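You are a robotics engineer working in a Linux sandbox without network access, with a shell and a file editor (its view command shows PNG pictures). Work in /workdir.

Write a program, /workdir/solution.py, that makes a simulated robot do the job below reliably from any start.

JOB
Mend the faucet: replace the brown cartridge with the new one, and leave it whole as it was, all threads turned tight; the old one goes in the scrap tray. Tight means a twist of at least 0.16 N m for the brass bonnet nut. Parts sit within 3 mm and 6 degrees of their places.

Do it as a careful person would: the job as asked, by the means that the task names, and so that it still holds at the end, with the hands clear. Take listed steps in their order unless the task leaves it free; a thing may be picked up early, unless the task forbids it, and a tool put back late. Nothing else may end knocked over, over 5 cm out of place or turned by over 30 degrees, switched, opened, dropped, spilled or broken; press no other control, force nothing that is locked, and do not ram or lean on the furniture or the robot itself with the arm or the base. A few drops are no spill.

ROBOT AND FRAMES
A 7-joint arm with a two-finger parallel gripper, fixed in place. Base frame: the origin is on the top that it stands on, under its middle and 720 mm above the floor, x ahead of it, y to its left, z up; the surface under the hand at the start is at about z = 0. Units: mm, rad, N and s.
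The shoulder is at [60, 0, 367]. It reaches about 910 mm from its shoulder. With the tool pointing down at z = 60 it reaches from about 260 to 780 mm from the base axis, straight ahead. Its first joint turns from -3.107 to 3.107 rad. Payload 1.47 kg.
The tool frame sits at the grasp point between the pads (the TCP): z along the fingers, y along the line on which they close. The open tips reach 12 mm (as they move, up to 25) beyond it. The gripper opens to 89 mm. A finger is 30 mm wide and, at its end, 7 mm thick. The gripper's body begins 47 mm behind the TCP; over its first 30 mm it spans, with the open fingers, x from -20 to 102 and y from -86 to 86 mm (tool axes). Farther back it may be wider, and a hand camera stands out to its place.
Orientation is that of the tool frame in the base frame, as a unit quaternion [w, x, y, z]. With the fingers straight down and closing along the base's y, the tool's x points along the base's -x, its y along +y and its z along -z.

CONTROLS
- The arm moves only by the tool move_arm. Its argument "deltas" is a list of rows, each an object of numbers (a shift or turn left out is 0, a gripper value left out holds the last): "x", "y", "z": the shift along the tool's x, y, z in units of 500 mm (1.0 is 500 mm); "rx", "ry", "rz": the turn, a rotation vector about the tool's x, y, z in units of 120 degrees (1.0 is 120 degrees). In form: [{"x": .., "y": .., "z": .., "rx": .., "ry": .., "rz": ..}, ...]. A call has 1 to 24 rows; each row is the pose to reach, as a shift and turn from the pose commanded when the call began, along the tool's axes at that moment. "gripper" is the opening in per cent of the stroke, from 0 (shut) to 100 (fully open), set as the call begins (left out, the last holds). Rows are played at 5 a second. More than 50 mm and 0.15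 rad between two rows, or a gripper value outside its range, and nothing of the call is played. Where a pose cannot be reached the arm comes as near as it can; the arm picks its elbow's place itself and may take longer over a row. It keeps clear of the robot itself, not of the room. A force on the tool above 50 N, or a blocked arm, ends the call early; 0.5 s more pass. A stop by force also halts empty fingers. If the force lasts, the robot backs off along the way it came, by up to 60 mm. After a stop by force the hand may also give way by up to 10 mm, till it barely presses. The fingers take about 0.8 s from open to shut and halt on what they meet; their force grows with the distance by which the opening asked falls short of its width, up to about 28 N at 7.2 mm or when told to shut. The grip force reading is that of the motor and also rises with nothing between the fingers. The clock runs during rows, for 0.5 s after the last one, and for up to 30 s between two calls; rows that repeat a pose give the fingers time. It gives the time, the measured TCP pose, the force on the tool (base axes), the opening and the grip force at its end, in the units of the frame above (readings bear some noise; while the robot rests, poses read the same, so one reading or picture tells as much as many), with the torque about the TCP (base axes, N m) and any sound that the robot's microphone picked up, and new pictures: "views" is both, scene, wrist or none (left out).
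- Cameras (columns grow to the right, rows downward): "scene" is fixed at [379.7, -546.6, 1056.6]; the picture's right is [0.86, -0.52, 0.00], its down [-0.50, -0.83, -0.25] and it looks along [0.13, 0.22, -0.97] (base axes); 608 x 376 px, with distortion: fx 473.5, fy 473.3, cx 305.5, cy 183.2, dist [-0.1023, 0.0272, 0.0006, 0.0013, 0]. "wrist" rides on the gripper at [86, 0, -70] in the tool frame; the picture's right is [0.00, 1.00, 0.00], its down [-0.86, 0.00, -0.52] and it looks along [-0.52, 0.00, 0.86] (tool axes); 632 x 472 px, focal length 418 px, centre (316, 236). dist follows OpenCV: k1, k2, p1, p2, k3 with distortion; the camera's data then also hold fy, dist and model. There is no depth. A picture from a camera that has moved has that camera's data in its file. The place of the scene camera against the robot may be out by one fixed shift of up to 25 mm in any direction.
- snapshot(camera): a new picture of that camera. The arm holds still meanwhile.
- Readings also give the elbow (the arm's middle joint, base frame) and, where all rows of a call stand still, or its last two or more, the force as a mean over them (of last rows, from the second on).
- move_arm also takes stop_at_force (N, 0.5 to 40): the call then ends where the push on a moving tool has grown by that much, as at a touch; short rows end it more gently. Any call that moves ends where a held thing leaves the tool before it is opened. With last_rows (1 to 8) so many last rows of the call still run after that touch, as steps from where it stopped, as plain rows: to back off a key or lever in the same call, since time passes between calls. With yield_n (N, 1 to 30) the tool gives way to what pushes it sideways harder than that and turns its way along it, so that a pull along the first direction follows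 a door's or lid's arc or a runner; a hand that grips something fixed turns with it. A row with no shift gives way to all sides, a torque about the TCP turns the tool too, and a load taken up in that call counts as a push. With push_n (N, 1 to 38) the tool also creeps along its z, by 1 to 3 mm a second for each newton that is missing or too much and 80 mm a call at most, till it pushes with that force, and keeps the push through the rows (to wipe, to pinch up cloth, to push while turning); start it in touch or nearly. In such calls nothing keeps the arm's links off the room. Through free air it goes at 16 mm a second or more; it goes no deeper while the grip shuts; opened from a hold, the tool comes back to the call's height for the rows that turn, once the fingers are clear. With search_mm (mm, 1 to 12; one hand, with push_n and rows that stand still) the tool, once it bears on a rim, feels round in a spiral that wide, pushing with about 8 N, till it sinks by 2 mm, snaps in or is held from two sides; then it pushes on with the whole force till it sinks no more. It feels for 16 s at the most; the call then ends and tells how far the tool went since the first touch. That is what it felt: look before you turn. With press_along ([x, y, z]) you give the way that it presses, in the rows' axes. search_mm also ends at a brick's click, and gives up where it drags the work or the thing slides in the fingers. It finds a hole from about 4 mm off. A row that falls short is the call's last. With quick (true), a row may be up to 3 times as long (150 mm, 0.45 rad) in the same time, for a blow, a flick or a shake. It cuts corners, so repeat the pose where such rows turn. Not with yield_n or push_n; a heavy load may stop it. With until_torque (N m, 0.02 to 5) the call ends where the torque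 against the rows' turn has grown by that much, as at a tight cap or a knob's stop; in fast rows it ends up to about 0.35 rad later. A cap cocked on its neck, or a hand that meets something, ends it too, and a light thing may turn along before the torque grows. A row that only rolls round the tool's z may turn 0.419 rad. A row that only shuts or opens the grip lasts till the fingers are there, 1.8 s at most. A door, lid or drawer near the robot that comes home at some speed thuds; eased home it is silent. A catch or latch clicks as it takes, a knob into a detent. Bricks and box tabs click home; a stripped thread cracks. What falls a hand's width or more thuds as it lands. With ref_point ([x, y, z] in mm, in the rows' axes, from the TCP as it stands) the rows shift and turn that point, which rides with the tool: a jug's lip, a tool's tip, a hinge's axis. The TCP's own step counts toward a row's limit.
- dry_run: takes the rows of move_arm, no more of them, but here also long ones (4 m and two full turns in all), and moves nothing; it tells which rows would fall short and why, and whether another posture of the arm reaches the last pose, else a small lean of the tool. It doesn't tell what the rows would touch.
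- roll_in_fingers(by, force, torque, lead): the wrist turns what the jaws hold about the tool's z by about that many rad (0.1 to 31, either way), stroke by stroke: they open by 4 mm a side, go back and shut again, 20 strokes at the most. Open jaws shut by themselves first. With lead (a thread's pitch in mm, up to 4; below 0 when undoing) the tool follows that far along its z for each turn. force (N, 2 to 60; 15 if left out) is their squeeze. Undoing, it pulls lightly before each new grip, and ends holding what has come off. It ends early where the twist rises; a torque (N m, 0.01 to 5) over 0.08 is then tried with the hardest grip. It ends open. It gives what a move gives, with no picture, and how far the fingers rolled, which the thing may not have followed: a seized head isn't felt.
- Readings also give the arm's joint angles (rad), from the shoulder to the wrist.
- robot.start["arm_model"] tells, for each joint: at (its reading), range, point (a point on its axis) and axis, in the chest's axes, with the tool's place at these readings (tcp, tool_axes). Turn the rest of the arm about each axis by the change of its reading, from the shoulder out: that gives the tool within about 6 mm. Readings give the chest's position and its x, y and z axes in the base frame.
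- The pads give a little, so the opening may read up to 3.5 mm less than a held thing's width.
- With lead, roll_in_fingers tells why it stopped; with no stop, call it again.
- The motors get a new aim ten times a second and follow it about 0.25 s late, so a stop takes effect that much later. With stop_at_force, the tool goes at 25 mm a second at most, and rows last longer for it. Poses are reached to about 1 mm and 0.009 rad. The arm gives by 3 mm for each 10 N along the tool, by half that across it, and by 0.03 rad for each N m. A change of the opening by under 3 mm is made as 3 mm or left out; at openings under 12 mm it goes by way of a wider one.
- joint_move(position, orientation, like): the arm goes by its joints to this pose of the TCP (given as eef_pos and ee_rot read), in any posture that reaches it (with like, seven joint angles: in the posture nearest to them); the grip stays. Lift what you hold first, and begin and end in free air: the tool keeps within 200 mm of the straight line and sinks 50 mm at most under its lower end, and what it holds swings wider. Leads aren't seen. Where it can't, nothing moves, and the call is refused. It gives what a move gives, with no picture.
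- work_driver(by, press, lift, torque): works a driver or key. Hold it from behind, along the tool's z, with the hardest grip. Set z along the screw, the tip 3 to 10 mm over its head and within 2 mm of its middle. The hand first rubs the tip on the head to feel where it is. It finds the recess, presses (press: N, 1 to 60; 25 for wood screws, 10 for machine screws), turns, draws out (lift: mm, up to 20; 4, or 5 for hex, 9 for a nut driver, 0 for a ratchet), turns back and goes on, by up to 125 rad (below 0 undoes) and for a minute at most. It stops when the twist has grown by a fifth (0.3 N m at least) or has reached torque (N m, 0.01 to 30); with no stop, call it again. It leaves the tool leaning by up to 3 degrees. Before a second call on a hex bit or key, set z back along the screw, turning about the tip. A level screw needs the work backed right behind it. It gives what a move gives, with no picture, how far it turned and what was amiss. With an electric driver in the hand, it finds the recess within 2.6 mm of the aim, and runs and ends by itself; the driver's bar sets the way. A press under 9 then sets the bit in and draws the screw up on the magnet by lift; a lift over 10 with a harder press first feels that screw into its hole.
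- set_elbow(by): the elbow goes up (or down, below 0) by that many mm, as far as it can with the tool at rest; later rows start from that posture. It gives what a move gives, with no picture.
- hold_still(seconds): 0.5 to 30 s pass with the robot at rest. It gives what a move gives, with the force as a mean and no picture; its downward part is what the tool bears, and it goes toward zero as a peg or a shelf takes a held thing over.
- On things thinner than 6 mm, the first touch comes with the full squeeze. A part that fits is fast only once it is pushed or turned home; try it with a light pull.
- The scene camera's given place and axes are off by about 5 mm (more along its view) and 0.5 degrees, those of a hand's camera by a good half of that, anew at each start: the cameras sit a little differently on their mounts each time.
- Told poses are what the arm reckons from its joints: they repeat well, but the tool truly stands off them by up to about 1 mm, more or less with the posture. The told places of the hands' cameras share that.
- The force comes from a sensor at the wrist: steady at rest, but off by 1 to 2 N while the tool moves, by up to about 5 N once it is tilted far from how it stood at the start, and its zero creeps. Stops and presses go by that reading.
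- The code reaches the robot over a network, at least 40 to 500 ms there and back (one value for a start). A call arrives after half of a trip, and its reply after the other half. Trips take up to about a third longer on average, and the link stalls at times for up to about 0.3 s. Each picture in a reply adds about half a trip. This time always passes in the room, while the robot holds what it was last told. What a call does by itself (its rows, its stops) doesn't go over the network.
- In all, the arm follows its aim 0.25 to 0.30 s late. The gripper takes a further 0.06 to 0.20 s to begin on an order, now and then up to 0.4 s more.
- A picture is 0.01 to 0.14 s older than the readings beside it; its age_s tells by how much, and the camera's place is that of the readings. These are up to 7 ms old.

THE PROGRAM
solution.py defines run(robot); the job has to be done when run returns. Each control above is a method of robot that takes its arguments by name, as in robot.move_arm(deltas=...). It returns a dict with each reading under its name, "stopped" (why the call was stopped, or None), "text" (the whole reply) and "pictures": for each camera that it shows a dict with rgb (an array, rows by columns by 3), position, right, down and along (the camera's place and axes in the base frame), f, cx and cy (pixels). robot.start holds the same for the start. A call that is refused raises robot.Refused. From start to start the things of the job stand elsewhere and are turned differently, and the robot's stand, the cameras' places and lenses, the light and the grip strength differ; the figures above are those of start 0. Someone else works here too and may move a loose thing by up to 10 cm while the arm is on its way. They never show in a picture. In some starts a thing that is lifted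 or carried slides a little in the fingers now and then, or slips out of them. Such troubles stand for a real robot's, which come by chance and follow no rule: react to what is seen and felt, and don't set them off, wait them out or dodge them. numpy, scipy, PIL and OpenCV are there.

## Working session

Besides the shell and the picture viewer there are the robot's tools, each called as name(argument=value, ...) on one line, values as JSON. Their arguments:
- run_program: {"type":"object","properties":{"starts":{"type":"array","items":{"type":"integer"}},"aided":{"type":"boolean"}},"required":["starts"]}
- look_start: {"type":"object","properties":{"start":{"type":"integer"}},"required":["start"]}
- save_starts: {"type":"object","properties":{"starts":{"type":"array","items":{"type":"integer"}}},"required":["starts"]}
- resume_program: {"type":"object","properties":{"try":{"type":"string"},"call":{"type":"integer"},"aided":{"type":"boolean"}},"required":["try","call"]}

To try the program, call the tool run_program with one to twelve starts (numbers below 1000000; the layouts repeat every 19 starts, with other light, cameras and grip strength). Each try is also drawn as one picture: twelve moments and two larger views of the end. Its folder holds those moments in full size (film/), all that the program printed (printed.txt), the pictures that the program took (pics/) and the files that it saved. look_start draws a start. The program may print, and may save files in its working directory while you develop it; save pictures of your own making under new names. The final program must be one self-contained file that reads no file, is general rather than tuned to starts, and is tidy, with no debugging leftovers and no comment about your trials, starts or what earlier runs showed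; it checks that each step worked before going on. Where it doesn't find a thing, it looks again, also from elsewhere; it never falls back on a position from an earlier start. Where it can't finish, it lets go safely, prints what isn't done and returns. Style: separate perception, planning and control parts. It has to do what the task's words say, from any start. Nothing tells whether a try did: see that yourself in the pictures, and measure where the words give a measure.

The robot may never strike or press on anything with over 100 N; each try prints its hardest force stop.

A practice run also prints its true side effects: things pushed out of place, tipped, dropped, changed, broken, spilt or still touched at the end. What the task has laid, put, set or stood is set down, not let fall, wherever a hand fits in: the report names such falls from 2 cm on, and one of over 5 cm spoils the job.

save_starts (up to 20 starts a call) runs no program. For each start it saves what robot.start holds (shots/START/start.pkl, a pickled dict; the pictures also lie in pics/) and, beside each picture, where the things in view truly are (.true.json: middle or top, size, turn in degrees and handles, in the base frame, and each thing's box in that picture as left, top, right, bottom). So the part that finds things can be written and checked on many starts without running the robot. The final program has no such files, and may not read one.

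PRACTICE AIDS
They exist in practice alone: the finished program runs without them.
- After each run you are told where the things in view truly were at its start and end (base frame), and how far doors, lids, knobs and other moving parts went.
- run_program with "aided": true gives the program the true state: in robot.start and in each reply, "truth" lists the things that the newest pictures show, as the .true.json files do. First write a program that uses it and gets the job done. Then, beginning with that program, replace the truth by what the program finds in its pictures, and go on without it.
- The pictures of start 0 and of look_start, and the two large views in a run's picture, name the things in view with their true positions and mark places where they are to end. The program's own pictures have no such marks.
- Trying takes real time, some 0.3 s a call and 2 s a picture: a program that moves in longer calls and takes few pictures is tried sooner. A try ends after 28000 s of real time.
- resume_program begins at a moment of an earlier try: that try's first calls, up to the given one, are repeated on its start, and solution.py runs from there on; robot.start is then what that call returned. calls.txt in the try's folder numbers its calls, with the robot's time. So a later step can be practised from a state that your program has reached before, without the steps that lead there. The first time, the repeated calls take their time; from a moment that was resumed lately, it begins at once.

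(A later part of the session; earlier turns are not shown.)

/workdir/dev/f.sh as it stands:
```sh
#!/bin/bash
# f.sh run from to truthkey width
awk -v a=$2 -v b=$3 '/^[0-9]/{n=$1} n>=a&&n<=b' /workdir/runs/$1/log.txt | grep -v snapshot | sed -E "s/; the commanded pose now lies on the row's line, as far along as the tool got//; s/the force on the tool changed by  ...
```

```bash
cd /workdir/dev && ./f.sh 027_start1 148 152 washer 200 | tail -4; ./f.sh 027_start1 261 281 washer 230; echo; ./f.sh 027_start1 466 492 cover 200 | grep -v recover
```

```text
150 washer/recover.locate.overviews.cross.go move9 p[121.2, -367.9, 337.5] F[0.3, 0.5, -2.3] w44.0 q7 -0.101 Z[-4.9, 29.4]  E622 
   T washer [183, -317, 41] y9.0 t0 
 > search(washer) = None [0.2s]
152 washer/recover.locate.visit.cross.go move5 p[212, -270.8, 235.2] F[-0.2, 0.3, -1] w44.0 q7 0.161 Z[0.3, -0.1]  E654 
   T washer [183, -318, 41] y9.0 t0 
 > follow_plate(Slab([211.42 -271.29] h-77.81)) = Slab([211.44 -271.39] h-77.77) [0.1s]
 > find_on_axis(new cartridge, Pose([211.62 -271.82 95.4 ] h-77.8 up[0. 0. 57.3]), 0.00, 4.00) = (Pose([211.99 -272.5 95.4 ] h-77.8 up[0. 0. 57.3]), 0.75) [0.1s]
 > find_stem(Pose([211.62 -271.82 95.4 ] h-77.8 up[0. 0. 57.3]), 113.00) = Pose([211.46 -271.64 95.4 ] h-77.8 up[0.75 -1.46 57.28]) [0.0s]
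 > choose_grip = Grip([182.04 -316.59 61.62] [-2.6 0. ] True) [0.0s]
262 washer/install.pick.cross.go move13 {'gripper': 49.55} p[182.6, -316.2, 146.8] F[0, 0, -0.7] w43.5 q7 1.436 Z[0.1, -0.1]  E662 
   T washer [183, -318, 41] y9.0 t0 
 > find_resting(washer, Pose([182.04 -316.59 36. ] h0.0 up[0. 0. 57.3])) = Pose([183.39 -317.78 36. ] h0.0 up[0. 0. 57.3]) [0.1s]
264 washer/install.pick.close_on.go move2 p[184.2, -317.6, 146.9] F[-0.2, 0.2, -1.1] w43.5 q7 1.436 Z[0.1, -0.1]  E662 
265 washer/install.pick.close_on move18 sf5.0 p[184.5, -317.2, 66.7] F[-0.3, 0.1, -0.9] w43.5 q7 1.185 Z[0.1, -0.1]  E635 ["stopped in row 18: touch"]
!!! MISHAP ('the fingers met something on their way down',)
266 washer/recover move6 p[184.4, -317.4, 66.7] F[-0.3, 0.1, -0.9] w43.5 q7 1.185 Z[0.1, -0.1]  E635 
267 washer/recover move3 {'gripper': 62.5} p[184.4, -317.4, 66.7] F[-0.3, 0, -0.7] w55.6 q7 1.185 Z[0.1, -0.1]  E635 
268 washer/recover.rise move5 p[184.1, -317.4, 146.7] F[0, -0.1, -0.8] w55.6 q7 1.44 Z[0.1, -0.1]  E662 
 > choose_grip = Grip([183.39 -317.78 61.62] [-2.6 0. ] True) [0.0s]
269 washer/install.pick.cross.go move3 {'gripper': 49.55} p[184.3, -317.4, 146.6] F[0, -0.1, -0.7] w43.5 q7 1.438 Z[0.1, -0.1]  E662 
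   T washer [183, -318, 41] y9.0 t0 
 > find_resting(washer, Pose([183.39 -317.78 36. ] h0.0 up[0. 0. 57.3])) = Pose([183.38 -317.69 36. ] h0.0 up[0. 0. 57.3]) [0.1s]
271 washer/install.pick.close_on move18 sf5.0 p[184.6, -317.6, 61.7] F[0.1, -0.1, -0.4] w43.5 q7 1.143 Z[0.1, 0]  E632 
272 washer/install.pick.close_on move1 {'gripper': 0.0} p[184.7, -317.8, 63.2] F[-0.1, 0.2, -0.7] w28.4 q7 1.147 Z[0.1, -0.1]  E633 ['stopped in row 1: the force on the tool passed its limit at 79 N (the readings are from after th
!!! MISHAP ('stopped in row 1: the force on the tool passed its limit at 79 N (the readings are from after the stop); the commanded pose is now the measured one',)
273 washer/recover move6 p[184.7, -317.8, 63.1] F[-0.1, 0.1, -0.8] w28.4 q7 1.147 Z[0.1, 0]  E633 
274 washer/recover move3 {'gripper': 49.55} p[184.7, -317.8, 63.1] F[-0.2, 0.1, -0.8] w44.3 q7 1.147 Z[0.1, 0]  E633 
275 washer/recover.rise move5 p[184.6, -318.2, 148.2] F[-0.2, 0.3, -0.7] w44.3 q7 1.445 Z[0.1, 0]  E662 
 > choose_grip = Grip([183.38 -317.69 61.62] [-2.6 0. ] True) [0.0s]
276 washer/install.pick.cross.go move2 {'gripper': 49.55} p[183.8, -317.4, 148.1] F[-0.2, 0.3, -0.8] w44.3 q7 1.445 Z[0.1, 0]  E662 
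   T washer [184, -319, 41] y11.0 t0 
 > find_resting(washer, Pose([183.38 -317.69 36. ] h0.0 up[0. 0. 57.3])) = Pose([184.29 -318.72 36. ] h0.0 up[0. 0. 57.3]) [0.1s]
278 washer/install.pick.close_on.go move2 p[184.6, -318.3, 148] F[-0.6, 0.4, -0.6] w44.3 q7 1.445 Z[0.1, 0]  E662 
279 washer/install.pick.close_on move19 sf5.0 p[184.8, -318.1, 61.8] F[-0.3, 0.2, -0.7] w44.3 q7 1.112 Z[0.1, 0]  E632 
280 washer/install.pick.close_on move1 {'gripper': 0.0} p[184.9, -318.5, 63] F[0.2, -0.6, 0.9] w28.4 q7 1.114 Z[-0, -0]  E632 
   T washer [185, -318, 41] y12.0 t0 
 > centre_in_hand(washer, Pose([185. -317.81 35.9 ] h-149.0 up[0.11 0.01 57.3 ])) = (Pose([185.74 -317.47 35.9 ] h-149.0 up[0.11 0.01 57.3 ]), 0.55) [0.1s]

   T cover [272, -358, 37] y12.0 t90 
 > search(dome) = None [2.3s]
   T cover [272, -358, 37] y12.0 t90 
 > follow_plate(Slab([211.54 -271.25] h-77.80)) = Slab([211.48 -271.27] h-77.79) [0.1s]
 > find_on_axis(dome, Pose([211.72 -271.68 99. ] h-77.8 up[0. 0. 57.3]), 45.00, 4.00) = (Pose([211.72 -271.41 97.98] h-77.8 up[0. 0. 57.3]), 0.40) [0.6s]
   T cover [272, -358, 37] y12.0 t90 
 > search(dome) = None [2.2s]
   T cover [272, -358, 37] y12.0 t90 
 > search(dome) = Pose([266.18 -332. 37. ] h-77.6 up[12.29 -55.97 0. ]) [2.7s]
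 > choose_grip = Grip([271.26 -355.14 49.7 ] [-1.35 0. ] False) [0.0s]
476 dome/install.pick.cross.go move10 {'gripper': 78.83} p[271.5, -354.3, 122.4] F[-0.3, 0.2, -0.4] w69.7 q7 0.033 Z[-0, 0.2]  E636 
   T cover [272, -358, 37] y12.0 t90 
 > find_resting(dome, Pose([266.18 -332. 37. ] h-77.6 up[12.29 -55.97 0. ])) = Pose([265.34 -329.8 37. ] h-77.4 up[12.46 -55.93 0. ]) [0.2s]
478 dome/install.pick.close_on.go move2 p[271.2, -352.3, 122.7] F[-0.4, 0.4, -0.8] w69.7 q7 0.037 Z[-0, 0.2]  E637 
479 dome/install.pick.close_on move16 sf5.0 p[271.6, -352.9, 110.9] F[0.4, 1, 0.8] w69.7 q7 0.003 Z[0.1, 0.1]  E631 ["stopped in row 5: touch"]
!!! MISHAP ('the fingers met something on their way down',)
 > choose_grip = Grip([270.49 -352.93 49.7 ] [-1.35 0. ] False) [0.0s]
483 dome/install.pick.cross.go move3 {'gripper': 78.83} p[270.8, -352.1, 119.7] F[-0.3, 0.1, -1] w69.7 q7 0.03 Z[0.1, 0.1]  E635 
   T cover [272, -358, 37] y12.0 t90 
 > find_resting(dome, Pose([265.34 -329.8 37. ] h-77.4 up[12.46 -55.93 0. ])) = Pose([265.32 -329.87 37. ] h-77.0 up[12.89 -55.83 0. ]) [0.2s]
485 dome/install.pick.close_on.go move2 p[271.8, -352.6, 119.4] F[-0.5, 0.1, -1.1] w69.7 q7 0.01 Z[-0.2, -0]  E635 
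486 dome/install.pick.close_on move15 sf5.0 p[271.5, -352.7, 111.1] F[-0.1, 0.8, 0.3] w69.7 q7 -0.012 Z[-0, 0]  E631 ["stopped in row 4: touch"]
!!! MISHAP ('the fingers met something on their way down',)
 > choose_grip = Grip([270.65 -352.96 49.7 ] [-1.34 0. ] False) [0.0s]
490 dome/install.pick.cross.go move3 {'gripper': 78.83} p[271.3, -352, 119.2] F[-0.5, 0.5, -0.9] w69.7 q7 0.014 Z[-0, 0]  E635 
   T cover [272, -358, 37] y12.0 t90 
 > find_resting(dome, Pose([265.32 -329.87 37. ] h-77.0 up[12.89 -55.83 0. ])) = Pose([265.28 -329.74 37. ] h-77.2 up[12.71 -55.87 0. ]) [0.2s]
492 dome/install.pick.close_on move15 sf5.0 p[271.2, -352.7, 111] F[0.1, -0.1, 0.3] w69.7 q7 -0.012 Z[0.2, 0]  E631 ["stopped in row 4: touch"]
!!! MISHAP ('the fingers met something on their way down',)
```

```bash
cd /workdir/dev && ls && wc -l p*.py && cat p0_head.py p1_parts.py
```

```text
b.sh
base.py
d1.py
data.py
e1.py
e10.py
e2.py
e3.py
e4.py
e5.py
e6.py
e7.py
e8.py
e9.py
ed.py
f.sh
fk.py
lg.sh
lib.py
lint.py
mk.sh
mont.py
off.py
old1
p0_head.py
p1_parts.py
p2a_view.py
p2b_bench.py
p2c_fit.py
p2d_parts.py
p3_plan.py
p4_arm.py
p5_job.py
p6_job.py
pr.sh
sh.py
sm.py
st.py
t1.py
t10.py
t11.py
t12.py
t13.py
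t14.py
t15.py
t16.py
t2.py
t20.py
t21.py
t22.py
t23.py
t24.py
t25.py
t26.py
t27.py
t3.py
t30.py
t31.py
t32.py
t4.py
t5.py
t6.py
t7.py
t8.py
t9.py
w.py
x1.py
x2.py
x3.py
xc.py
   90 p0_head.py
  179 p1_parts.py
  131 p2a_view.py
  192 p2b_bench.py
  111 p2c_fit.py
  122 p2d_parts.py
  298 p3_plan.py
  165 p4_arm.py
  239 p5_job.py
  317 p6_job.py
 1844 total
"""Replace the cartridge of a faucet: take the stack apart, swap the cartridge, build it up again."""
import copy
import itertools
import math
from contextlib import suppress
from dataclasses import dataclass
from functools import cached_property

import cv2
import numpy as np
from scipy.optimize import least_squares
from scipy.spatial.transform import Rotation

# ======================================================================================
# Geometry helpers (mm, rad, base frame unless said otherwise)
# ======================================================================================

UP = np.array([0.0, 0.0, 1.0])


def unit(v):
    v = np.asarray(v, float)
    return v / np.maximum(np.linalg.norm(v, axis=-1, keepdims=True), 1e-9)


def wrap(angle):
    return (angle + math.pi) % (2 * math.pi) - math.pi


def at(xy, z):
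    return np.array([xy[0], xy[1], z], float)


def toward(heading):
    return np.array([math.cos(heading), math.sin(heading)])


def heading_of(v):
    return math.atan2(v[1], v[0])


def spin(vector):
    return Rotation.from_rotvec(vector).as_matrix()


def apart(a, b):
    return float(np.hypot(a[0] - b[0], a[1] - b[1]))


def hand_axes(heading, lean=0.0):
    """Fingers down, the camera's side toward `heading`; `lean` swings the tips to that side."""
    c, s = math.cos(heading), math.sin(heading)
    return np.array([[c, s, 0], [s, -c, 0], [0, 0, -1.0]]) @ spin([0, lean, 0])


def heading_and_lean(axes):
    heading = math.atan2(axes[0, 1], -axes[1, 1])
    return heading, math.atan2(axes[2, 0], -axes[2, 2])


# ======================================================================================
# The robot's dimensions
# ======================================================================================

SHOULDER = np.array([60.0, 0.0, 367.0])
FULL_STRETCH = 640.0        # from the shoulder to the wrist, with the elbow still a little bent
HAND_LENGTH = 247.0         # from the wrist to the TCP
ROLL_LIMIT = 2.6
EASY_POSTURE = (-0.06, 0.0, 1.8, 0.0, 1.4, 0.0)     # joints 2 to 7, with the hand pointing down
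EASY_RADIUS, EASY_Z = 460.0, 430.0                  # and where the TCP then is
FULL_OPENING = 88.8
CAMERA_PLACE = np.array([86.26, 0.0, -70.0])
CAMERA_SIGHT = unit([-0.5173, 0.0, 0.8558])
CAMERA_AXES = np.column_stack([[0, 1, 0], np.cross(CAMERA_SIGHT, [0, 1, 0]), CAMERA_SIGHT])
TOP_DOWN_LEAN = 0.545       # the hand's lean at which its camera looks straight down
SIDE_GIVE = 0.27            # mm by which hand and arm give sideways for each N


def tip_reach(opening):
    """How far the finger tips stand beyond the TCP."""
    return float(np.interp(opening, [0, 15, 25, 35, 45, 55, 70, 89], [24.3, 25.2, 25.3, 24.6, 23.6, 21.8, 18.7, 12.3]))


def bearing(xy):
    return heading_of(np.asarray(xy)[:2] - SHOULDER[:2])


def radius(xy):
    return apart(xy, SHOULDER)


# ======================================================================================
# The things of the job
# ======================================================================================

MAT_Z = 12.0
MAT_HALF = np.array([150.0, 400.0])
PLATE_HALF = np.array([65.0, 75.0])
PLATE_Z = 36.0
FAUCET_BOXES = np.array([[[-27, -27, 0], [27, 27, 120]], [[-18, -18, 120], [18, 18, 148]],     # body, stem and spout,
                         [[0, -13, 20], [110, 13, 58]]], float)                                # in the plate's frame
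TRAY_HALF = np.array([65.0, 50.0])
TRAY_FLOOR_Z = 16.0
TRAY_RIM_Z = 37.0
SOCKET_Z = 103.0
COLLAR_Z = 111.0
NECK_Z = 149.4
STEM_Z = 174.4
LEVER_LENGTH = 75.0
DOTS_Z = 182.8
DOT_RADIUS = 2.3
DOTS = np.array([[4.0, -4.0, 23.0], [4.0, 4.0, 23.0]])   # red and blue, in the lever's frame


@dataclass(frozen=True)
class Shape:
    """An outline in the thing's own frame (x to its front, z up its axis)."""
    tubes: tuple = ()   # inner radius, outer radius, lower and upper height
    rims: tuple = ()    # circles: radius, height, and the middle's x and y if it is off the axis
    lines: tuple = ()   # straight edges: two ends

    def above(self, z):
        return Shape(tuple((a, b, max(low, z), high) for a, b, low, high in self.tubes if high > z + 2),
                     tuple(rim for rim in self.rims if rim[1] > z), self.lines)


def oblong(half, z, inset):
    x, y = half
    return tuple(line for s in (-1, 1) for line in (((s * x, inset - y, z), (s * x, y - inset, z)),
                                                    ((inset - x, s * y, z), (x - inset, s * y, z))))


@dataclass(frozen=True)
class Part:
    """A turned part. Heights count from its foot."""
    name: str
    height: float
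    width: float
    seat_z: float       # its foot, when it sits in the faucet
    grip_width: float
    tip_height: float   # where the finger tips go
    opening: float      # the jaws' opening around it
    colour: str
    shape: Shape

    @property
    def boxes(self):
        """Boxes that enclose it, each as a lattice of points."""
        r = self.width / 2
        spans = [((-r, r), (-r, r), (0, self.height))]
        if self is LEVER:
            spans.append(((r, LEVER_LENGTH), (-9, 9), (12, self.height)))
        return np.array([list(itertools.product(*(np.linspace(*ends, 5) for ends in span))) for span in spans])


CARTRIDGE = Shape(tubes=((0, 12.5, 0.4, 35.7), (0, 8, 35.7, 54), (0, 4.2, 54, 78.5)),
                  rims=((12.5, 0.4), (12.5, 8.3), (12.5, 27.5), (12.5, 30.2), (12.5, 35.7), (8, 54), (4.2, 54), (3.6, 79)))
LEVER = Part("lever", 23.0, 32.0, 160.0, 32.0, 2.5, 52.0, "plain",
             Shape(tubes=((0, 16, 1, 21), (0, 14, 21, 23)),
                   rims=((14, 23), (16, 20.8), (16, 1), (DOT_RADIUS, 23, *DOTS[0, :2]), (DOT_RADIUS, 23, *DOTS[1, :2])),
                   lines=(((20, 7.7, 21), (72, 7.7, 21)), ((20, -7.7, 21), (72, -7.7, 21)), ((75, -6, 21), (75, 6, 21)))))
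DOME = Part("dome", 56.5, 50.0, 99.0, 50.0, 24.0, 70.0, "plain",
            Shape(tubes=((23, 25, 0.3, 49), (6.8, 19, 54, 56.5)), rims=((25, 0.3), (24.2, 50.9), (6.8, 56.5))))
RING = Part("limit ring", 8.0, 28.0, 140.0, 28.0, 1.2, 44.0, "red",
            Shape(tubes=((8.6, 14, 0.5, 7.7),), rims=((14, 0.5), (13.9, 7.8), (8.5, 0.5), (8.7, 8))))
NUT = Part("bonnet nut", 37.0, 42.0, 103.0, 42.0, 13.0, 60.0, "brass",
           Shape(tubes=((17, 21, 0.8, 36), (8.8, 20, 33, 37)), rims=((21, 0.8), (17, 0), (20.85, 36.1), (8.75, 37))))
WASHER = Part("washer", 5.0, 29.0, 131.0, 29.0, 0.6, 44.0, "plain",
              Shape(tubes=((8.6, 14.5, 0.5, 4.8),), rims=((14.5, 0.5), (14.4, 4.9), (8.55, 0.6), (8.6, 5))))
OLD = Part("old cartridge", 79.0, 25.0, 95.4, 25.0, 20.0, 44.0, "plain", CARTRIDGE)
NEW = Part("new cartridge", 79.0, 25.0, 95.4, 16.0, 37.0, 40.0, "blue", CARTRIDGE)
PLATE = Shape(lines=oblong(PLATE_HALF, 0.0, 8.0))
MAT = Shape(lines=oblong(MAT_HALF - 5.0, 0.0, 10.0))


@dataclass
class Pose:
    """Where a thing is: the middle of its foot, and its own axes as columns."""
    foot: np.ndarray
    axes: np.ndarray

    def moved(self, axes, origin):
        return Pose(axes @ self.foot + origin, axes @ self.axes)

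    def within(self, axes, origin):
        return self.moved(axes.T, -axes.T @ origin)

    def point(self, height):
        return self.foot + height * self.up

    def place(self, local):
        return local @ self.axes.T + self.foot

    @property
    def front(self):
        return self.axes[:, 0]

    @property
    def up(self):
        return self.axes[:, 2]

    @property
    def tilt(self):
        return math.acos(float(np.clip(self.up[2], -1, 1)))

    @property
    def quarters(self):
        """0 if it stands, 1 if it lies on its side, 2 if it is upside down."""
        return round(self.tilt / (math.pi / 2))


def on_end(part, pose):
    """Whether it is the lever, with its arm in the air."""
    return part is LEVER and pose.front[2] > 0.7


def lengthwise(part, pose):
    """The heading in which a thing lies; None if it is round from above."""
    if part is LEVER and not on_end(part, pose):
        return heading_of(pose.front)
    return heading_of(pose.up) if pose.quarters == 1 else None


def standing(xy, z, heading=0.0):
    return Pose(at(xy, z), spin(heading * UP))


@dataclass
class Slab:
    """A level rectangle; its first half size runs along `heading`."""
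    middle: np.ndarray
    heading: float
    half: np.ndarray
    top: float
    rounding: float = 0.0

    @property
    def pose(self):
        return standing(self.middle, self.top, self.heading)

    def at_pose(self, pose):
        return Slab(pose.foot[:2].copy(), heading_of(pose.front), self.half, self.top, self.rounding)

    def local(self, points):
        c, s = toward(self.heading)
        return (np.asarray(points, float)[..., :2] - self.middle[:2]) @ np.array([[c, -s], [s, c]])

    def place(self, local):
        c, s = toward(self.heading)
        return np.asarray(local, float) @ np.array([[c, s], [-s, c]]) + self.middle[:2]

    def outside(self, points):
        """Distance from the outline, seen from above; negative inside."""
        d = np.abs(self.local(points)) - self.half + self.rounding
        return np.linalg.norm(np.maximum(d, 0), axis=-1) + np.minimum(d.max(axis=-1), 0) - self.rounding

    def gap(self, points):
        side, above = self.outside(points), points[..., 2] - self.top
        return np.where((side > 0) & (above > 0), np.hypot(side, above), np.maximum(side, above))


def post(xy, size, top):
    return Slab(np.asarray(xy, float)[:2], 0.0, np.array([size, size]), top, size)


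def bar(a, b, size, top):
    a, b = np.asarray(a, float)[:2], np.asarray(b, float)[:2]
    return Slab((a + b) / 2, heading_of(b - a), np.array([apart(a, b) / 2 + size, size]), top, size)
```

```bash
cd /workdir/dev && cat p2a_view.py p2b_bench.py
```

```text
# ======================================================================================
# Perception: pictures
# ======================================================================================

def sample(image, pixels):
    """Interpolated values of an image at pixel places of any shape."""
    flat = np.asarray(pixels, np.float32).reshape(-1, 2)
    padded = np.zeros((-(-len(flat) // 1024) * 1024, 2), np.float32)
    padded[:len(flat)] = flat
    values = cv2.remap(image, padded.reshape(-1, 1024, 2), None, cv2.INTER_LINEAR, borderMode=cv2.BORDER_REPLICATE)
    return values.reshape(len(padded), -1)[:len(flat)].reshape(pixels.shape[:-1] + image.shape[2:])


def finger_boxes(opening):
    """Opposite corners of boxes around the fingers, in the tool frame."""
    tip = tip_reach(opening)
    return np.array([[[-wide, side * (opening / 2 + 0.3), -70.0], [wide, side * (opening / 2 + out), ahead]]
                     for side in (-1, 1) for out, ahead, wide in ((10.0, tip + 1.5, 17.0), (45.0, tip - 14.0, 20.0))])


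class View:
    """A picture, its camera and, for the wrist camera, the hand that may block the sight."""

    def __init__(self, picture, hand=None, mounting=np.zeros(6)):
        self.rgb = np.asarray(picture["rgb"], np.float32)
        self.told_place = np.array(picture["position"], float)
        self.told_axes = np.column_stack([picture["right"], picture["down"], picture["along"]])
        self.focal = np.array([picture["f"], picture.get("fy", picture["f"])], float)
        self.centre = np.array([picture["cx"], picture["cy"]], float)
        self.distortion = picture.get("dist")
        self.size = np.array(self.rgb.shape[1::-1])
        self.hand = hand
        self.blinds = [(Pose(*hand[:2]), box) for box in finger_boxes(hand[2])] if hand else []
        self.mount(mounting)

    def past(self, boxes, frame=None):
        """The same view less what some boxes hide. Their corners count in `frame`, or else in the tool frame."""
        view = copy.copy(self)
        view.blinds = self.blinds + [(frame or Pose(*self.hand[:2]), box) for box in boxes]
        return view

    def mount(self, mounting):
        """Correct the told camera pose by a shift and a turn in the camera's own axes."""
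        self.place = self.told_place + self.told_axes @ mounting[:3]
        self.axes = self.told_axes @ spin(mounting[3:])

    def project(self, points):
        local = (points - self.place) @ self.axes
        flat = local[..., :2] / np.maximum(local[..., 2:], 1.0)
        if self.distortion is not None:
            k1, k2, p1, p2, k3 = self.distortion
            x, y = np.clip(flat[..., 0], -1.5, 1.5), np.clip(flat[..., 1], -1.5, 1.5)
            r2 = x * x + y * y
            gain = 1 + r2 * (k1 + r2 * (k2 + r2 * k3))
            flat = np.stack([x * gain + 2 * p1 * x * y + p2 * (r2 + 2 * x * x),
                             y * gain + 2 * p2 * x * y + p1 * (r2 + 2 * y * y)], axis=-1)
        return flat * self.focal + self.centre

    def on_level(self, pixel, z):
        """The point at a height that a pixel of the wrist camera shows."""
        ray = self.axes @ np.append((np.asarray(pixel) - self.centre) / self.focal, 1.0)
        return self.place + ray * (z - self.place[2]) / min(ray[2], -0.05)

    def scale(self, point):
        """Pixels per mm at a point."""
        return self.focal[0] / max((point - self.place) @ self.axes[:, 2], 1.0)

    def shows(self, points):
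        pixels = self.project(points)
        seen = np.all((pixels > 3) & (pixels < self.size - 4), axis=-1) & ((points - self.place) @ self.axes[:, 2] > 20)
        for frame, box in self.blinds:
            eye, rays = (self.place - frame.foot) @ frame.axes, (points - self.place) @ frame.axes
            rays = np.where(np.abs(rays) < 1e-6, 1e-6, rays)
            a, b = (box.min(axis=0) - eye) / rays, (box.max(axis=0) - eye) / rays
            enter, leave = np.minimum(a, b).max(axis=-1), np.maximum(a, b).min(axis=-1)
            seen &= ~((enter < leave) & (enter < 1.0))
        return seen

    @cached_property
    def tones(self):
        """Logarithms of the colours, in which shade is a mere offset."""
        return np.log(cv2.GaussianBlur(self.rgb, (0, 0), 0.7) + 14.0)

    @cached_property
    def hues(self):
        """Red and blue against green."""
        return np.ascontiguousarray(self.tones[..., [0, 2]] - self.tones[..., [1]])

    @cached_property
    def slopes(self):
        """Gradients of brightness and hue along columns and rows, in units of a clear edge."""
        smooth = cv2.GaussianBlur(self.rgb, (0, 0), 0.7)
        grey = smooth.mean(axis=2)
        layers = np.dstack([grey, 1.5 * cv2.GaussianBlur(smooth[..., [0, 2]] - smooth[..., [1]], (0, 0), 0.6)])
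        level = cv2.GaussianBlur(grey, (0, 0), 6.0)[..., None] + 25.0
        gx, gy = (cv2.Sobel(layers, cv2.CV_32F, dx, 1 - dx) / (8 * level) for dx in (1, 0))
        clear = 0.010 + 2.0 * float(np.median(np.sqrt((gx * gx + gy * gy).sum(axis=2))))
        return gx / clear, gy / clear

    @cached_property
    def grain(self):
        """The direction of the edges as a double-angle vector, whose length nears 1 on a clear edge."""
        gx, gy = self.slopes
        xx, yy, xy = (gx * gx).sum(axis=2), (gy * gy).sum(axis=2), (gx * gy).sum(axis=2)
        return np.dstack([xx - yy, 2 * xy]) / (xx + yy + 1.0)[..., None]

    def normals(self, points, tangents):
        along = unit(self.project(points + 0.2 * tangents) - self.project(points))
        return np.stack([-along[..., 1], along[..., 0]], axis=-1)

    def agreement(self, pixels, normals):
        """Near 1 where the picture has an edge with that normal, near 0 on plain ground or in clutter."""
        x, y = normals[..., 0], normals[..., 1]
        return (sample(self.grain, pixels) * np.stack([x * x - y * y, 2 * x * y], axis=-1)).sum(axis=-1)

    def nearest_edges(self, pixels, normals, reach):
        """For each pixel the way along its normal to the likeliest edge, and a weight for that."""
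        steps = np.arange(-reach - 1.0, reach + 1.01, 0.5)
        line = pixels[:, None] + steps[:, None] * normals[:, None]
        gx, gy = (sample(slope, line) for slope in self.slopes)
        strength = np.linalg.norm(gx * normals[:, None, :1] + gy * normals[:, None, 1:], axis=-1)
        before, here, after = strength[:, :-4], strength[:, 2:-2], strength[:, 4:]
        peak = (here >= strength[:, 1:-3]) & (here >= strength[:, 3:-1])
        merit = peak * here / (here + 2.0) * np.exp(-0.5 * (steps[2:-2] / reach) ** 2)
        row, best = np.arange(len(pixels)), merit.argmax(axis=1)
        a, b, c = before[row, best], here[row, best], after[row, best]
        offsets = steps[2:-2][best] + np.clip(0.5 * (c - a) / np.maximum(2 * b - a - c, 1e-3), -0.5, 0.5)
        weights = np.maximum(self.agreement(pixels + offsets[:, None] * normals, normals), 0) * (merit[row, best] > 0)
        return offsets, weights


# ======================================================================================
# Perception: the mat, the faucet's plate and the tray
# ======================================================================================

def level_map(views, z, middle, extent, step):
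    """The colours on a level square around a point, as a list of (tones, seen) for each view."""
    ticks = np.arange(-extent, extent + 1e-6, step)
    x, y = np.meshgrid(middle[0] + ticks, middle[1] + ticks)
    points = np.dstack([x, y, np.full_like(x, z)])
    return [(sample(view.tones, view.project(points)), view.shows(points)) for view in views]


def best_rectangle(views, evidence, z, half, middle, reach, step, band):
    """The rectangle near `middle` with the most evidence inside and the least around it: (slab, score)."""
    layers = level_map(views, z, middle, step * math.ceil((reach + np.linalg.norm(half + band)) / step), step)
    votes = sum(np.clip(evidence(tones), -1, 1) * seen for tones, seen in layers)
    votes = (votes / np.maximum(sum(seen.astype(int) for _, seen in layers), 1)).astype(np.float32)
    centre = (len(votes) - 1) / 2
    inner, outer = (tuple(2 * int(round(h / step)) + 1 for h in half + more) for more in (0.0, band))
    allowed = (np.hypot(*(np.indices(votes.shape) - centre)) * step <= reach).astype(np.uint8)
    best = (None, -math.inf)
    for degrees in np.arange(0.0, 180.0, 2.0):
        turned = cv2.warpAffine(votes, cv2.getRotationMatrix2D((centre, centre), degrees, 1.0), votes.shape)
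        within, around = (cv2.boxFilter(turned, -1, size, normalize=False, borderType=cv2.BORDER_CONSTANT)
                          for size in (inner, outer))
        score = (within / np.prod(inner) - (around - within) / (np.prod(outer) - np.prod(inner))) / 2
        _, top, _, cell = cv2.minMaxLoc(score, allowed)
        if top > best[1]:
            slab = Slab(np.array(middle[:2], float), math.radians(degrees), half, z)
            slab.middle = slab.place((np.array(cell) - centre) * step)
            best = (slab, top)
    return best


def coolness(tones):
    return tones[..., 2] - tones[..., 0]


def yellowness(tones):
    return tones[..., 1] - tones[..., 2]


def find_mat(views, near=SHOULDER, reach=680.0, step=8.0):
    """The blue-grey mat on the warm table top, with its heading pointing away from the robot's side."""
    tries = [best_rectangle(views, lambda tones: (coolness(tones) - limit) / 0.1, MAT_Z, MAT_HALF, near, reach, step, 32.0)
             for limit in (-0.3, -0.2, -0.1, 0.0, 0.1)]
    mat, score = max(tries, key=lambda pair: pair[1])
    if score < 0.45:
        return None
    if mat.local(SHOULDER)[0] > 0:
        mat.heading = wrap(mat.heading + math.pi)
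    pose = refine(MAT, mat.pose, views, [4, 4, 0, 0, 0, 0.02], reaches=(8.0, 6.0, 4.0))
    return mat.at_pose(pose)


def find_tray(views, near, reach):
    tray, score = best_rectangle(views, lambda tones: (yellowness(tones) - 0.75) / 0.15,
                                 TRAY_RIM_Z - 4.0, TRAY_HALF, near, reach, 3.0, 15.0)
    tray.top = TRAY_RIM_Z
    return tray if score > 0.55 else None


def is_tray_floor(view, xy):
    """Whether the picture is yellow all round a place."""
    ring = np.array([at(xy[:2] + 22.0 * toward(angle), TRAY_FLOOR_Z) for angle in np.arange(24) * math.pi / 12])
    ring = ring[view.shows(ring)]
    return len(ring) >= 6 and np.mean(yellowness(sample(view.tones, view.project(ring))) > 0.55) > 0.9


def find_plate(views, mat):
    """The marble plate, which is paler than the mat. Its heading may be out by half a turn."""
    points = np.array([at(mat.place(spot[:2]), MAT_Z) for spot in grid([1, 0, 0], [0, 1, 0], MAT_HALF - 30.0, 20.0)])
    shade = np.median(np.concatenate([sample(view.tones, view.project(points))[view.shows(points), 0] for view in views]))
    plate, score = best_rectangle(
        views, lambda tones: np.minimum(tones[..., 0] - shade - 0.35, 0.6 - yellowness(tones)) / 0.1,
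        PLATE_Z, PLATE_HALF, mat.middle, 400.0, 3.0, 15.0)
    return plate if score > 0.4 and mat.outside(plate.middle) < 0 else None


def fit_plate(view, pose, reach, spread):
    """The plate near a pose: (pose, shape of its sharp edges), or None if it is not there.

    Where a side shows as a narrow strip, its lower edge helps to find the plate but is too soft to measure by.
    """
    eye = (view.place - pose.foot) @ pose.axes
    middles = np.mean(PLATE.lines, axis=1)
    slants = (unit(middles) @ eye - np.linalg.norm(middles, axis=1)) / eye[2]
    lines = tuple(np.array(line) - 21.0 * UP * (0.0 < slant < 0.2) for line, slant in zip(PLATE.lines, slants))
    sharp = Shape(lines=tuple(line for line in lines if line[0, 2] == 0.0))
    pose, _ = slide_onto(Shape(lines=lines), pose, view, level_grid(reach, 0.7))
    pose = refine(sharp, pose, [view], spread, reaches=(4.0, 3.0, 2.0, 1.5, 1.5, 1.5))
    return (pose, sharp) if min(match(Shape(lines=lines[first::2]), pose, view) for first in (0, 1)) > 0.5 else None


def follow_plate(view, plate):
    """The plate's exact place near a known one, or None."""
    found = fit_plate(view.past(FAUCET_BOXES, plate.pose), plate.pose, 7.0, [2, 2, 0, 0, 0, 0.03])
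    return found and plate.at_pose(found[0])


def spots(layer, centre, reach, size):
    """Peaks of blobs about `size` pixels in radius, strongest first: (strength, pixel)."""
    peaks = cv2.GaussianBlur(layer, (0, 0), 0.6 * size) - cv2.GaussianBlur(layer, (0, 0), 1.5 * size)
    rows, columns = np.nonzero((peaks >= cv2.dilate(peaks, np.ones((5, 5)))) & (peaks > 0.02))
    found = [(float(peaks[r, c]), np.array([c, r], float)) for r, c in zip(rows, columns)
             if apart((c, r), centre) < reach]
    return sorted(found, key=lambda spot: -spot[0])[:25]


def blob_middle(channel, pixel, size):
    """The centre of a dark dot."""
    for _ in range(3):
        half = int(1.6 * size + 1.5)
        patch = cv2.getRectSubPix(channel, (2 * half + 1, 2 * half + 1), tuple(map(float, pixel)))
        dy, dx = np.indices(patch.shape) - half
        spread = np.hypot(dx, dy)
        dark, light = np.median(patch[spread < 0.5 * size + 0.5]), np.median(patch[np.abs(spread - half + 0.5) < 0.7])
        share = np.clip(2.0 * (light - patch) / max(light - dark, 1.0) - 0.5, 0, 1) * (spread < half - 0.5)
        pixel = pixel + np.array([(share * dx).sum(), (share * dy).sum()]) / max(share.sum(), 1e-6)
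    return pixel


def find_dots(view, near, reach):
    """The pixels of the red and the blue dot on the lever, looked for within `reach` mm of a point."""
    scale, centre = view.scale(near), view.project(near)
    size, red, blue = DOT_RADIUS * scale, view.hues[..., 0], view.hues[..., 1] - view.hues[..., 0]
    pairs = [(min(a, b) + 0.2 * (a + b), p, q)
             for a, p in spots(red, centre, reach * scale, size) for b, q in spots(blue, centre, reach * scale, size)
             if abs(apart(view.on_level(p, near[2]), view.on_level(q, near[2])) - apart(*DOTS)) < 0.8 + 1.2 / scale]
    if not pairs:
        return None
    strength, p, q = max(pairs, key=lambda pair: pair[0])
    if strength < 0.1:
        return None
    green, red = (np.ascontiguousarray(view.rgb[..., i]) for i in (1, 0))
    return np.array([blob_middle(green, p, size), blob_middle(red, q, size)])


@dataclass
class Sighting:
    """The marks that one view shows of the whole faucet."""
    view: View
    dots: np.ndarray        # pixels of the lever's dots
    points: np.ndarray      # points on the plate's edges, in its own frame,
    pixels: np.ndarray      # where those edges are seen,
    normals: np.ndarray     # and the edges' normals, as long as they are sure


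def sight_marks(view, plate):
    """A sighting of the faucet, or None if its marks are not all made out."""
    dots = find_dots(view, at(plate.middle, DOTS_Z), 30.0)
    if dots is None:
        return None
    red, blue = (view.on_level(pixel, DOTS_Z) for pixel in dots)
    heading = plate.heading + math.pi * (plate.local(red)[1] > plate.local(blue)[1])
    pose = standing(plate.middle, PLATE_Z, heading)
    clear = view.past(FAUCET_BOXES, pose).past(LEVER.boxes * [1.1, 1.6, 1.0], standing(plate.middle, LEVER.seat_z, heading))
    found = fit_plate(clear, pose, 12.0, [10, 10, 10, 0.02, 0.02, 0.05])
    if found is None:
        return None
    pose, shape = found
    points, tangents = outline(shape, pose, clear, 10.0)
    pixels, normals = view.project(points), view.normals(points, tangents)
    offsets, weights = view.nearest_edges(pixels, normals, 1.5)
    return Sighting(view, dots, (points - pose.foot) @ pose.axes, pixels + offsets[:, None] * normals, normals * weights[:, None])


def calibrate(sightings, plate):
    """The wrist camera's true mounting, from sightings of the faucet, whose measures are known.

    Gives the mounting, the plate, heading along the spout, and the worst view's error in pixels.
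    """
    dots = np.array([sightings[0].view.on_level(pixel, DOTS_Z) for pixel in sightings[0].dots])
    heading = plate.heading + math.pi * (plate.local(dots[0])[1] > plate.local(dots[1])[1])
    guess = np.concatenate([np.zeros(6), dots.ravel(), plate.middle, [PLATE_Z, heading, 1.0]])
    spread = np.array([3, 3, 5, 0.004, 0.004, 0.004, 20, 20, 0.7, 20, 20, 0.7, 20, 20, 0.5, 0.1, 0.004])

    def errors(x, sighting):
        sighting.view.mount(x[:6])
        edges = sighting.view.project(standing(x[12:14], x[14], x[15]).place(x[16] * sighting.points))
        return ((sighting.view.project(x[6:12].reshape(2, 3)) - sighting.dots).ravel(),
                ((edges - sighting.pixels) * sighting.normals).sum(axis=1))

    def misfit(x):
        pairs = [errors(x, sighting) for sighting in sightings]
        return np.concatenate([(x - guess) / spread] + [np.append(dot / 0.4, edge / 1.2) for dot, edge in pairs])

    x = least_squares(misfit, guess, x_scale=spread, loss="soft_l1", f_scale=1.5).x
    error = max(np.abs(part).mean() for sighting in sightings for part in errors(x, sighting))
    return x[:6], Slab(x[12:14], wrap(x[15]), PLATE_HALF, PLATE_Z), float(error)
```

```bash
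cd /workdir/dev && cat p2c_fit.py p2d_parts.py
```

```text
# ======================================================================================
# Perception: fitting outlines to pictures
# ======================================================================================

def outline(shape, pose, view, spacing=3.0):
    """Points about `spacing` pixels apart on the visible edges of a thing, and the edges' directions."""
    eye = (view.place - pose.foot) @ pose.axes
    step = spacing / view.scale(pose.foot)
    points, tangents, lines = [], [], list(shape.lines)
    for size, z, *middle in shape.rims:
        angles = np.linspace(0, 2 * math.pi, max(8, int(2 * math.pi * size / step)), endpoint=False)
        c, s = np.cos(angles), np.sin(angles)
        points.append(np.column_stack([size * c, size * s, 0 * c]) + at(middle or (0, 0), z))
        tangents.append(np.column_stack([-s, c, 0 * c]))
    for _, size, low, high in shape.tubes:
        if np.hypot(*eye[:2]) > 1.2 * size:
            for side in (-1, 1):
                xy = size * toward(heading_of(eye) + side * math.acos(size / np.hypot(*eye[:2])))
                lines.append((at(xy, low + 0.5), at(xy, high - 0.5)))
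    for a, b in np.array(lines, float):
        length = np.linalg.norm(np.cross(b - a, unit(eye - a)))
        points.append(np.linspace(a, b, int(length / step) + 1))
        tangents.append(np.tile(unit(b - a), (len(points[-1]), 1)))
    points, tangents = np.vstack(points), np.vstack(tangents)
    free = ~behind_tubes(shape.tubes, points, eye)
    points, tangents = pose.place(points[free]), tangents[free] @ pose.axes.T
    seen = view.shows(points)
    return points[seen], tangents[seen]


def behind_tubes(tubes, points, eye, margin=0.35):
    """Whether the sight from the eye to each point runs through one of the tubes."""
    rays = eye - points
    rise = np.where(np.abs(rays[:, 2]) < 1e-6, 1e-6, rays[:, 2])
    nearest = -(points[:, :2] * rays[:, :2]).sum(axis=1) / np.maximum((rays[:, :2] ** 2).sum(axis=1), 1e-9)
    hidden = np.zeros(len(points), bool)
    for inner, outer, low, high in tubes:
        a, b = np.sort(np.clip([(low + margin - points[:, 2]) / rise, (high - margin - points[:, 2]) / rise], 0, 1), axis=0)
        first, last, least = (np.linalg.norm(points[:, :2] + t[:, None] * rays[:, :2], axis=1)
                              for t in (a, b, np.clip(nearest, a, b)))
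        hidden |= (b > a) & (least < outer - margin) & (np.maximum(first, last) > inner + margin)
    return hidden


def match(shape, pose, view):
    """The share of a thing's outline that the picture bears out."""
    points, tangents = outline(shape, pose, view)
    if len(points) < 12:
        return 0.0
    return float(view.agreement(view.project(points), view.normals(points, tangents)).mean())


def weakest_match(shape, pose, view):
    """The match of those edges whose direction is borne out least; straight edges alone leave it low."""
    points, tangents = outline(shape, pose, view, 2.0)
    normals = view.normals(points, tangents)
    scores = view.agreement(view.project(points), normals)
    sectors = (np.arctan2(normals[:, 1], normals[:, 0]) % math.pi * 3 / math.pi).astype(int)
    return min(scores[sectors == i].mean() if np.any(sectors == i) else 0.0 for i in range(3))


def slide_onto(shape, pose, view, shifts):
    """The best of many shifts of a pose: (pose, match)."""
    points, tangents = outline(shape, pose, view, 4.0)
    if len(points) < 12:
        return pose, 0.0
    scores = view.agreement(view.project(points + shifts[:, None]), view.normals(points, tangents)).mean(axis=1)
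    return Pose(pose.foot + shifts[scores.argmax()], pose.axes), float(scores.max())


def grid(first, second, reach, step):
    """Shifts along two directions."""
    a, b = (np.arange(-math.ceil(r / step), math.ceil(r / step) + 1) * step for r in np.broadcast_to(reach, 2))
    return (a[:, None, None] * np.asarray(first, float) + b[:, None] * np.asarray(second, float)).reshape(-1, 3)


def level_grid(reach, step):
    return grid([1, 0, 0], [0, 1, 0], reach, step)


def refine(shape, pose, views, spread, frame=np.eye(3), pivot=0.0, reaches=(4.0, 3.0, 2.0, 1.5, 1.5)):
    """Move a pose till its outline lies on the pictures' edges.

    `spread` tells how far it may plausibly shift along and turn about the axes of `frame`;
    it turns about the point at the height `pivot` on its axis.
    """
    twists = np.kron(np.eye(2), frame) * np.asarray(spread, float)
    moved = np.zeros(6)
    for reach in reaches:
        centre, rows = pose.point(pivot), []
        for view in views:
            points, tangents = outline(shape, pose, view, 2.0)
            if len(points):
                pixels, normals = view.project(points), view.normals(points, tangents)
                effects = [((view.project(points + 0.01 * (twist[:3] + np.cross(twist[3:], points - centre))) - pixels)
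                            * normals).sum(axis=1) / 0.01 for twist in twists.T]
                rows.append(np.column_stack([*effects, *view.nearest_edges(pixels, normals, reach)]))
        if not rows:
            break
        rows = np.vstack(rows)
        effects, offsets, step = rows[:, :6], rows[:, 6], np.zeros(6)
        for tolerance in (1.0, 0.6, 0.4):
            weights = rows[:, 7] / (1 + ((offsets - effects @ step) / (tolerance * reach)) ** 2) ** 2
            step = np.linalg.solve(effects.T * weights @ effects + np.eye(6), effects.T @ (weights * offsets) - moved)
        moved += step
        twist = twists @ step
        turn = spin(twist[3:])
        pose = Pose(centre + twist[:3] + turn @ (pose.foot - centre), turn @ pose.axes)
    return pose


# ======================================================================================
# Perception: the parts
# ======================================================================================

def colour_masks(hues):
    red, blue = hues[..., 0], hues[..., 1]
    return {"red": (red > 0.42) & (red > -0.9 * blue), "brass": (blue < -0.5) & (red < -0.9 * blue), "blue": blue - red > 0.42}


def has_colour(part, pose, view):
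    """Whether the picture has the part's colour where the part would be."""
    angles = np.arange(12) * math.pi / 6
    points = pose.place(np.array([at((outer - 2.0) * toward(angle), z) for _, outer, low, high in part.shape.tubes[:2]
                                  for z in np.linspace(low, high, 5)[1:4] for angle in angles]))
    shares = {name: mask.mean() for name, mask in colour_masks(sample(view.hues, view.project(points))).items()}
    if part.colour != "plain":
        return shares[part.colour] > 0.2
    return shares["red"] < 0.3 and shares["blue"] < 0.3 and (part is OLD or shares["brass"] < 0.5)


def find_resting(part, guess, view, reach=8.0):
    """A part near the pose in which it was last known to rest, or None."""
    turns = (0.0,) if lengthwise(part, guess) is None else np.arange(-4, 5) * 0.06
    shifts = level_grid(reach, 1.2 / view.scale(guess.foot))
    pose, _ = max((slide_onto(part.shape, Pose(guess.foot, spin(turn * UP) @ guess.axes), view, shifts) for turn in turns),
                  key=lambda found: found[1])
    pose = refine(part.shape, pose, [view], [2, 2, 0, 0, 0, 0.05 * (len(turns) > 1)])
    return pose if match(part.shape, pose, view) > 0.55 and has_colour(part, pose, view) else None


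def find_on_axis(part, seat, view, rise, sway):
    """A part on the faucet's axis, at most `rise` above its seat and `sway` beside it: (pose, match)."""
    shifts = level_grid(sway, 0.5)[:, None] + np.arange(0.0, rise + 0.1, 0.5)[:, None] * UP
    shape = CARTRIDGE.above(COLLAR_Z + 2.0 - seat.foot[2]) if part.shape is CARTRIDGE else part.shape
    pose, _ = slide_onto(shape, seat, view, shifts.reshape(-1, 3))
    side, up = (2.0 * (sway > 0), 2.0 * (rise > 0))
    lever = 0.05 * (part is LEVER)
    pose = refine(shape, pose, [view], [side, side, up, lever / 5, lever, lever], seat.axes, pivot=0.5 * part.height)
    return pose, match(shape, pose, view) * has_colour(part, pose, view)


def find_stem(seat, view, hidden_below):
    """The seated cartridge, which may lean in its socket, from what shows of it above a height; or None."""
    shape = CARTRIDGE.above(hidden_below - seat.foot[2])
    points, tangents = outline(shape, seat, view)
    leans = level_grid(0.09, 0.005)
    scores = view.agreement(view.project(points + leans[:, None] * (points[:, 2:] - SOCKET_Z)), view.normals(points, tangents))
    turn, pivot = spin(np.cross(UP, leans[scores.mean(axis=1).argmax()])), at(seat.foot, SOCKET_Z)
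    pose = Pose(pivot + turn @ (seat.foot - pivot), turn @ seat.axes)
    pose = refine(shape, pose, [view], [0.5, 0.5, 0, 0.003, 0.003, 0], pivot=60.0, reaches=(2.0, 1.5, 1.5))
    return pose if match(shape, pose, view) > 0.45 else None


def centre_in_hand(part, pose, view):
    """A part that was just gripped at a known height."""
    shifts = grid(view.hand[1][:, 1], np.cross(view.hand[1][:, 1], UP), (1.5, 4.0), 0.3)
    pose, _ = slide_onto(part.shape, pose, view, shifts)
    pose = refine(part.shape, pose, [view], [1, 1, 0, 0, 0, 0.03 * (part is LEVER)], reaches=(3.0, 2.0, 1.5, 1.5))
    return pose, match(part.shape, pose, view)


def follow_in_hand(part, pose, view):
    """A held part that may have slid down or swung between the pads: (pose, match)."""
    place, axes, opening = view.hand
    pivot = float(np.clip((place + (tip_reach(opening) - 8.0) * axes[:, 2] - pose.foot) @ pose.up, 0, part.height))
    slides = np.arange(-4.0, part.height - part.tip_height + 4.0, 0.4)[:, None] * -UP
    tries = []
    for swing in np.arange(-0.36, 0.361, 0.04):
        turn = spin(swing * axes[:, 1])
        swung = Pose(pose.point(pivot) + turn @ (pose.foot - pose.point(pivot)), turn @ pose.axes)
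        found, score = slide_onto(part.shape, swung, view, slides)
        tries.append((score - 0.15 * abs(swing), found))
    frame = np.column_stack([np.cross(axes[:, 1], UP), axes[:, 1], UP])
    found = refine(part.shape, max(tries, key=lambda pair: pair[0])[1], [view], [0.02, 0.1, 3, 0, 0.05, 0], frame, pivot)
    same, other = match(part.shape, pose, view), match(part.shape, found, view)
    return (pose, same) if same > other - 0.06 else (found, other)


def resting_poses(part, xy, floor):
    """The ways in which a part can rest on a level surface, with its middle over `xy`."""
    turns = [spin(turn * UP) for turn in np.arange(0.0, 2 * math.pi, 0.15)]
    if part is LEVER:
        ways = [turn @ spin([roll, 0, 0]) for turn in turns for roll in np.arange(4) * math.pi / 2]
    else:
        ways = [np.eye(3)]
        if part in (NUT, DOME):
            ways.append(spin([math.pi, 0, 0]))
        if part not in (RING, WASHER):
            ways += [turn @ spin([0, math.pi / 2, 0]) for turn in turns]
    return [Pose(at(xy, floor + (part.height if abs(axes[2, 2]) > 0.5 else part.width) / 2) - axes[:, 2] * part.height / 2, axes)
            for axes in ways]


def likely_places(part, view):
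    """Pixels where there are edges in all directions and, for a coloured part, its colour."""
    size = 0.3 * part.width * view.scale(view.on_level(view.centre, MAT_Z))
    clutter = cv2.GaussianBlur(np.linalg.norm(view.grain, axis=2), (0, 0), size)
    clutter -= np.linalg.norm(cv2.GaussianBlur(view.grain, (0, 0), size), axis=2)
    if part.colour != "plain":
        clutter *= np.sqrt(cv2.GaussianBlur(colour_masks(view.hues)[part.colour].astype(np.float32), (0, 0), size))
    window = np.ones((2 * int(1.5 * size) + 1,) * 2)
    rows, columns = np.nonzero((clutter >= cv2.dilate(clutter, window)) & (clutter > 0.04))
    return [np.array([c, r], float) for r, c in sorted(zip(rows, columns), key=lambda cell: -clutter[cell])]


def search(part, view, bench):
    """A part anywhere in a picture, standing or fallen; None if it is not seen."""
    found = []
    places = [view.on_level(pixel, MAT_Z + 0.4 * part.height) for pixel in likely_places(part, view)]
    for place in [place for place in places if bench.may_show(part, place, view.place)][:8]:
        shifts = level_grid(8.0 + 0.25 * part.height, 1.5 / view.scale(place))
        tries = [slide_onto(part.shape, pose, view, shifts) for pose in resting_poses(part, place, bench.floor(place))]
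        for pose, _ in sorted(tries, key=lambda pair: -pair[1])[:4]:
            pose = refine(part.shape, pose, [view], [3, 3, 0, 0, 0, 0.1], pivot=part.height / 2)
            if (view.shows(pose.place(part.boxes)).mean() > 0.8 and has_colour(part, pose, view)
                    and bench.may_show(part, pose.point(part.height / 2), view.place)
                    and (part is NEW or weakest_match(part.shape, pose, view) > 0.3)):
                found.append((match(part.shape, pose, view), pose))
    score, pose = max(found, key=lambda pair: pair[0], default=(0.0, None))
    return pose if score > 0.55 else None
```

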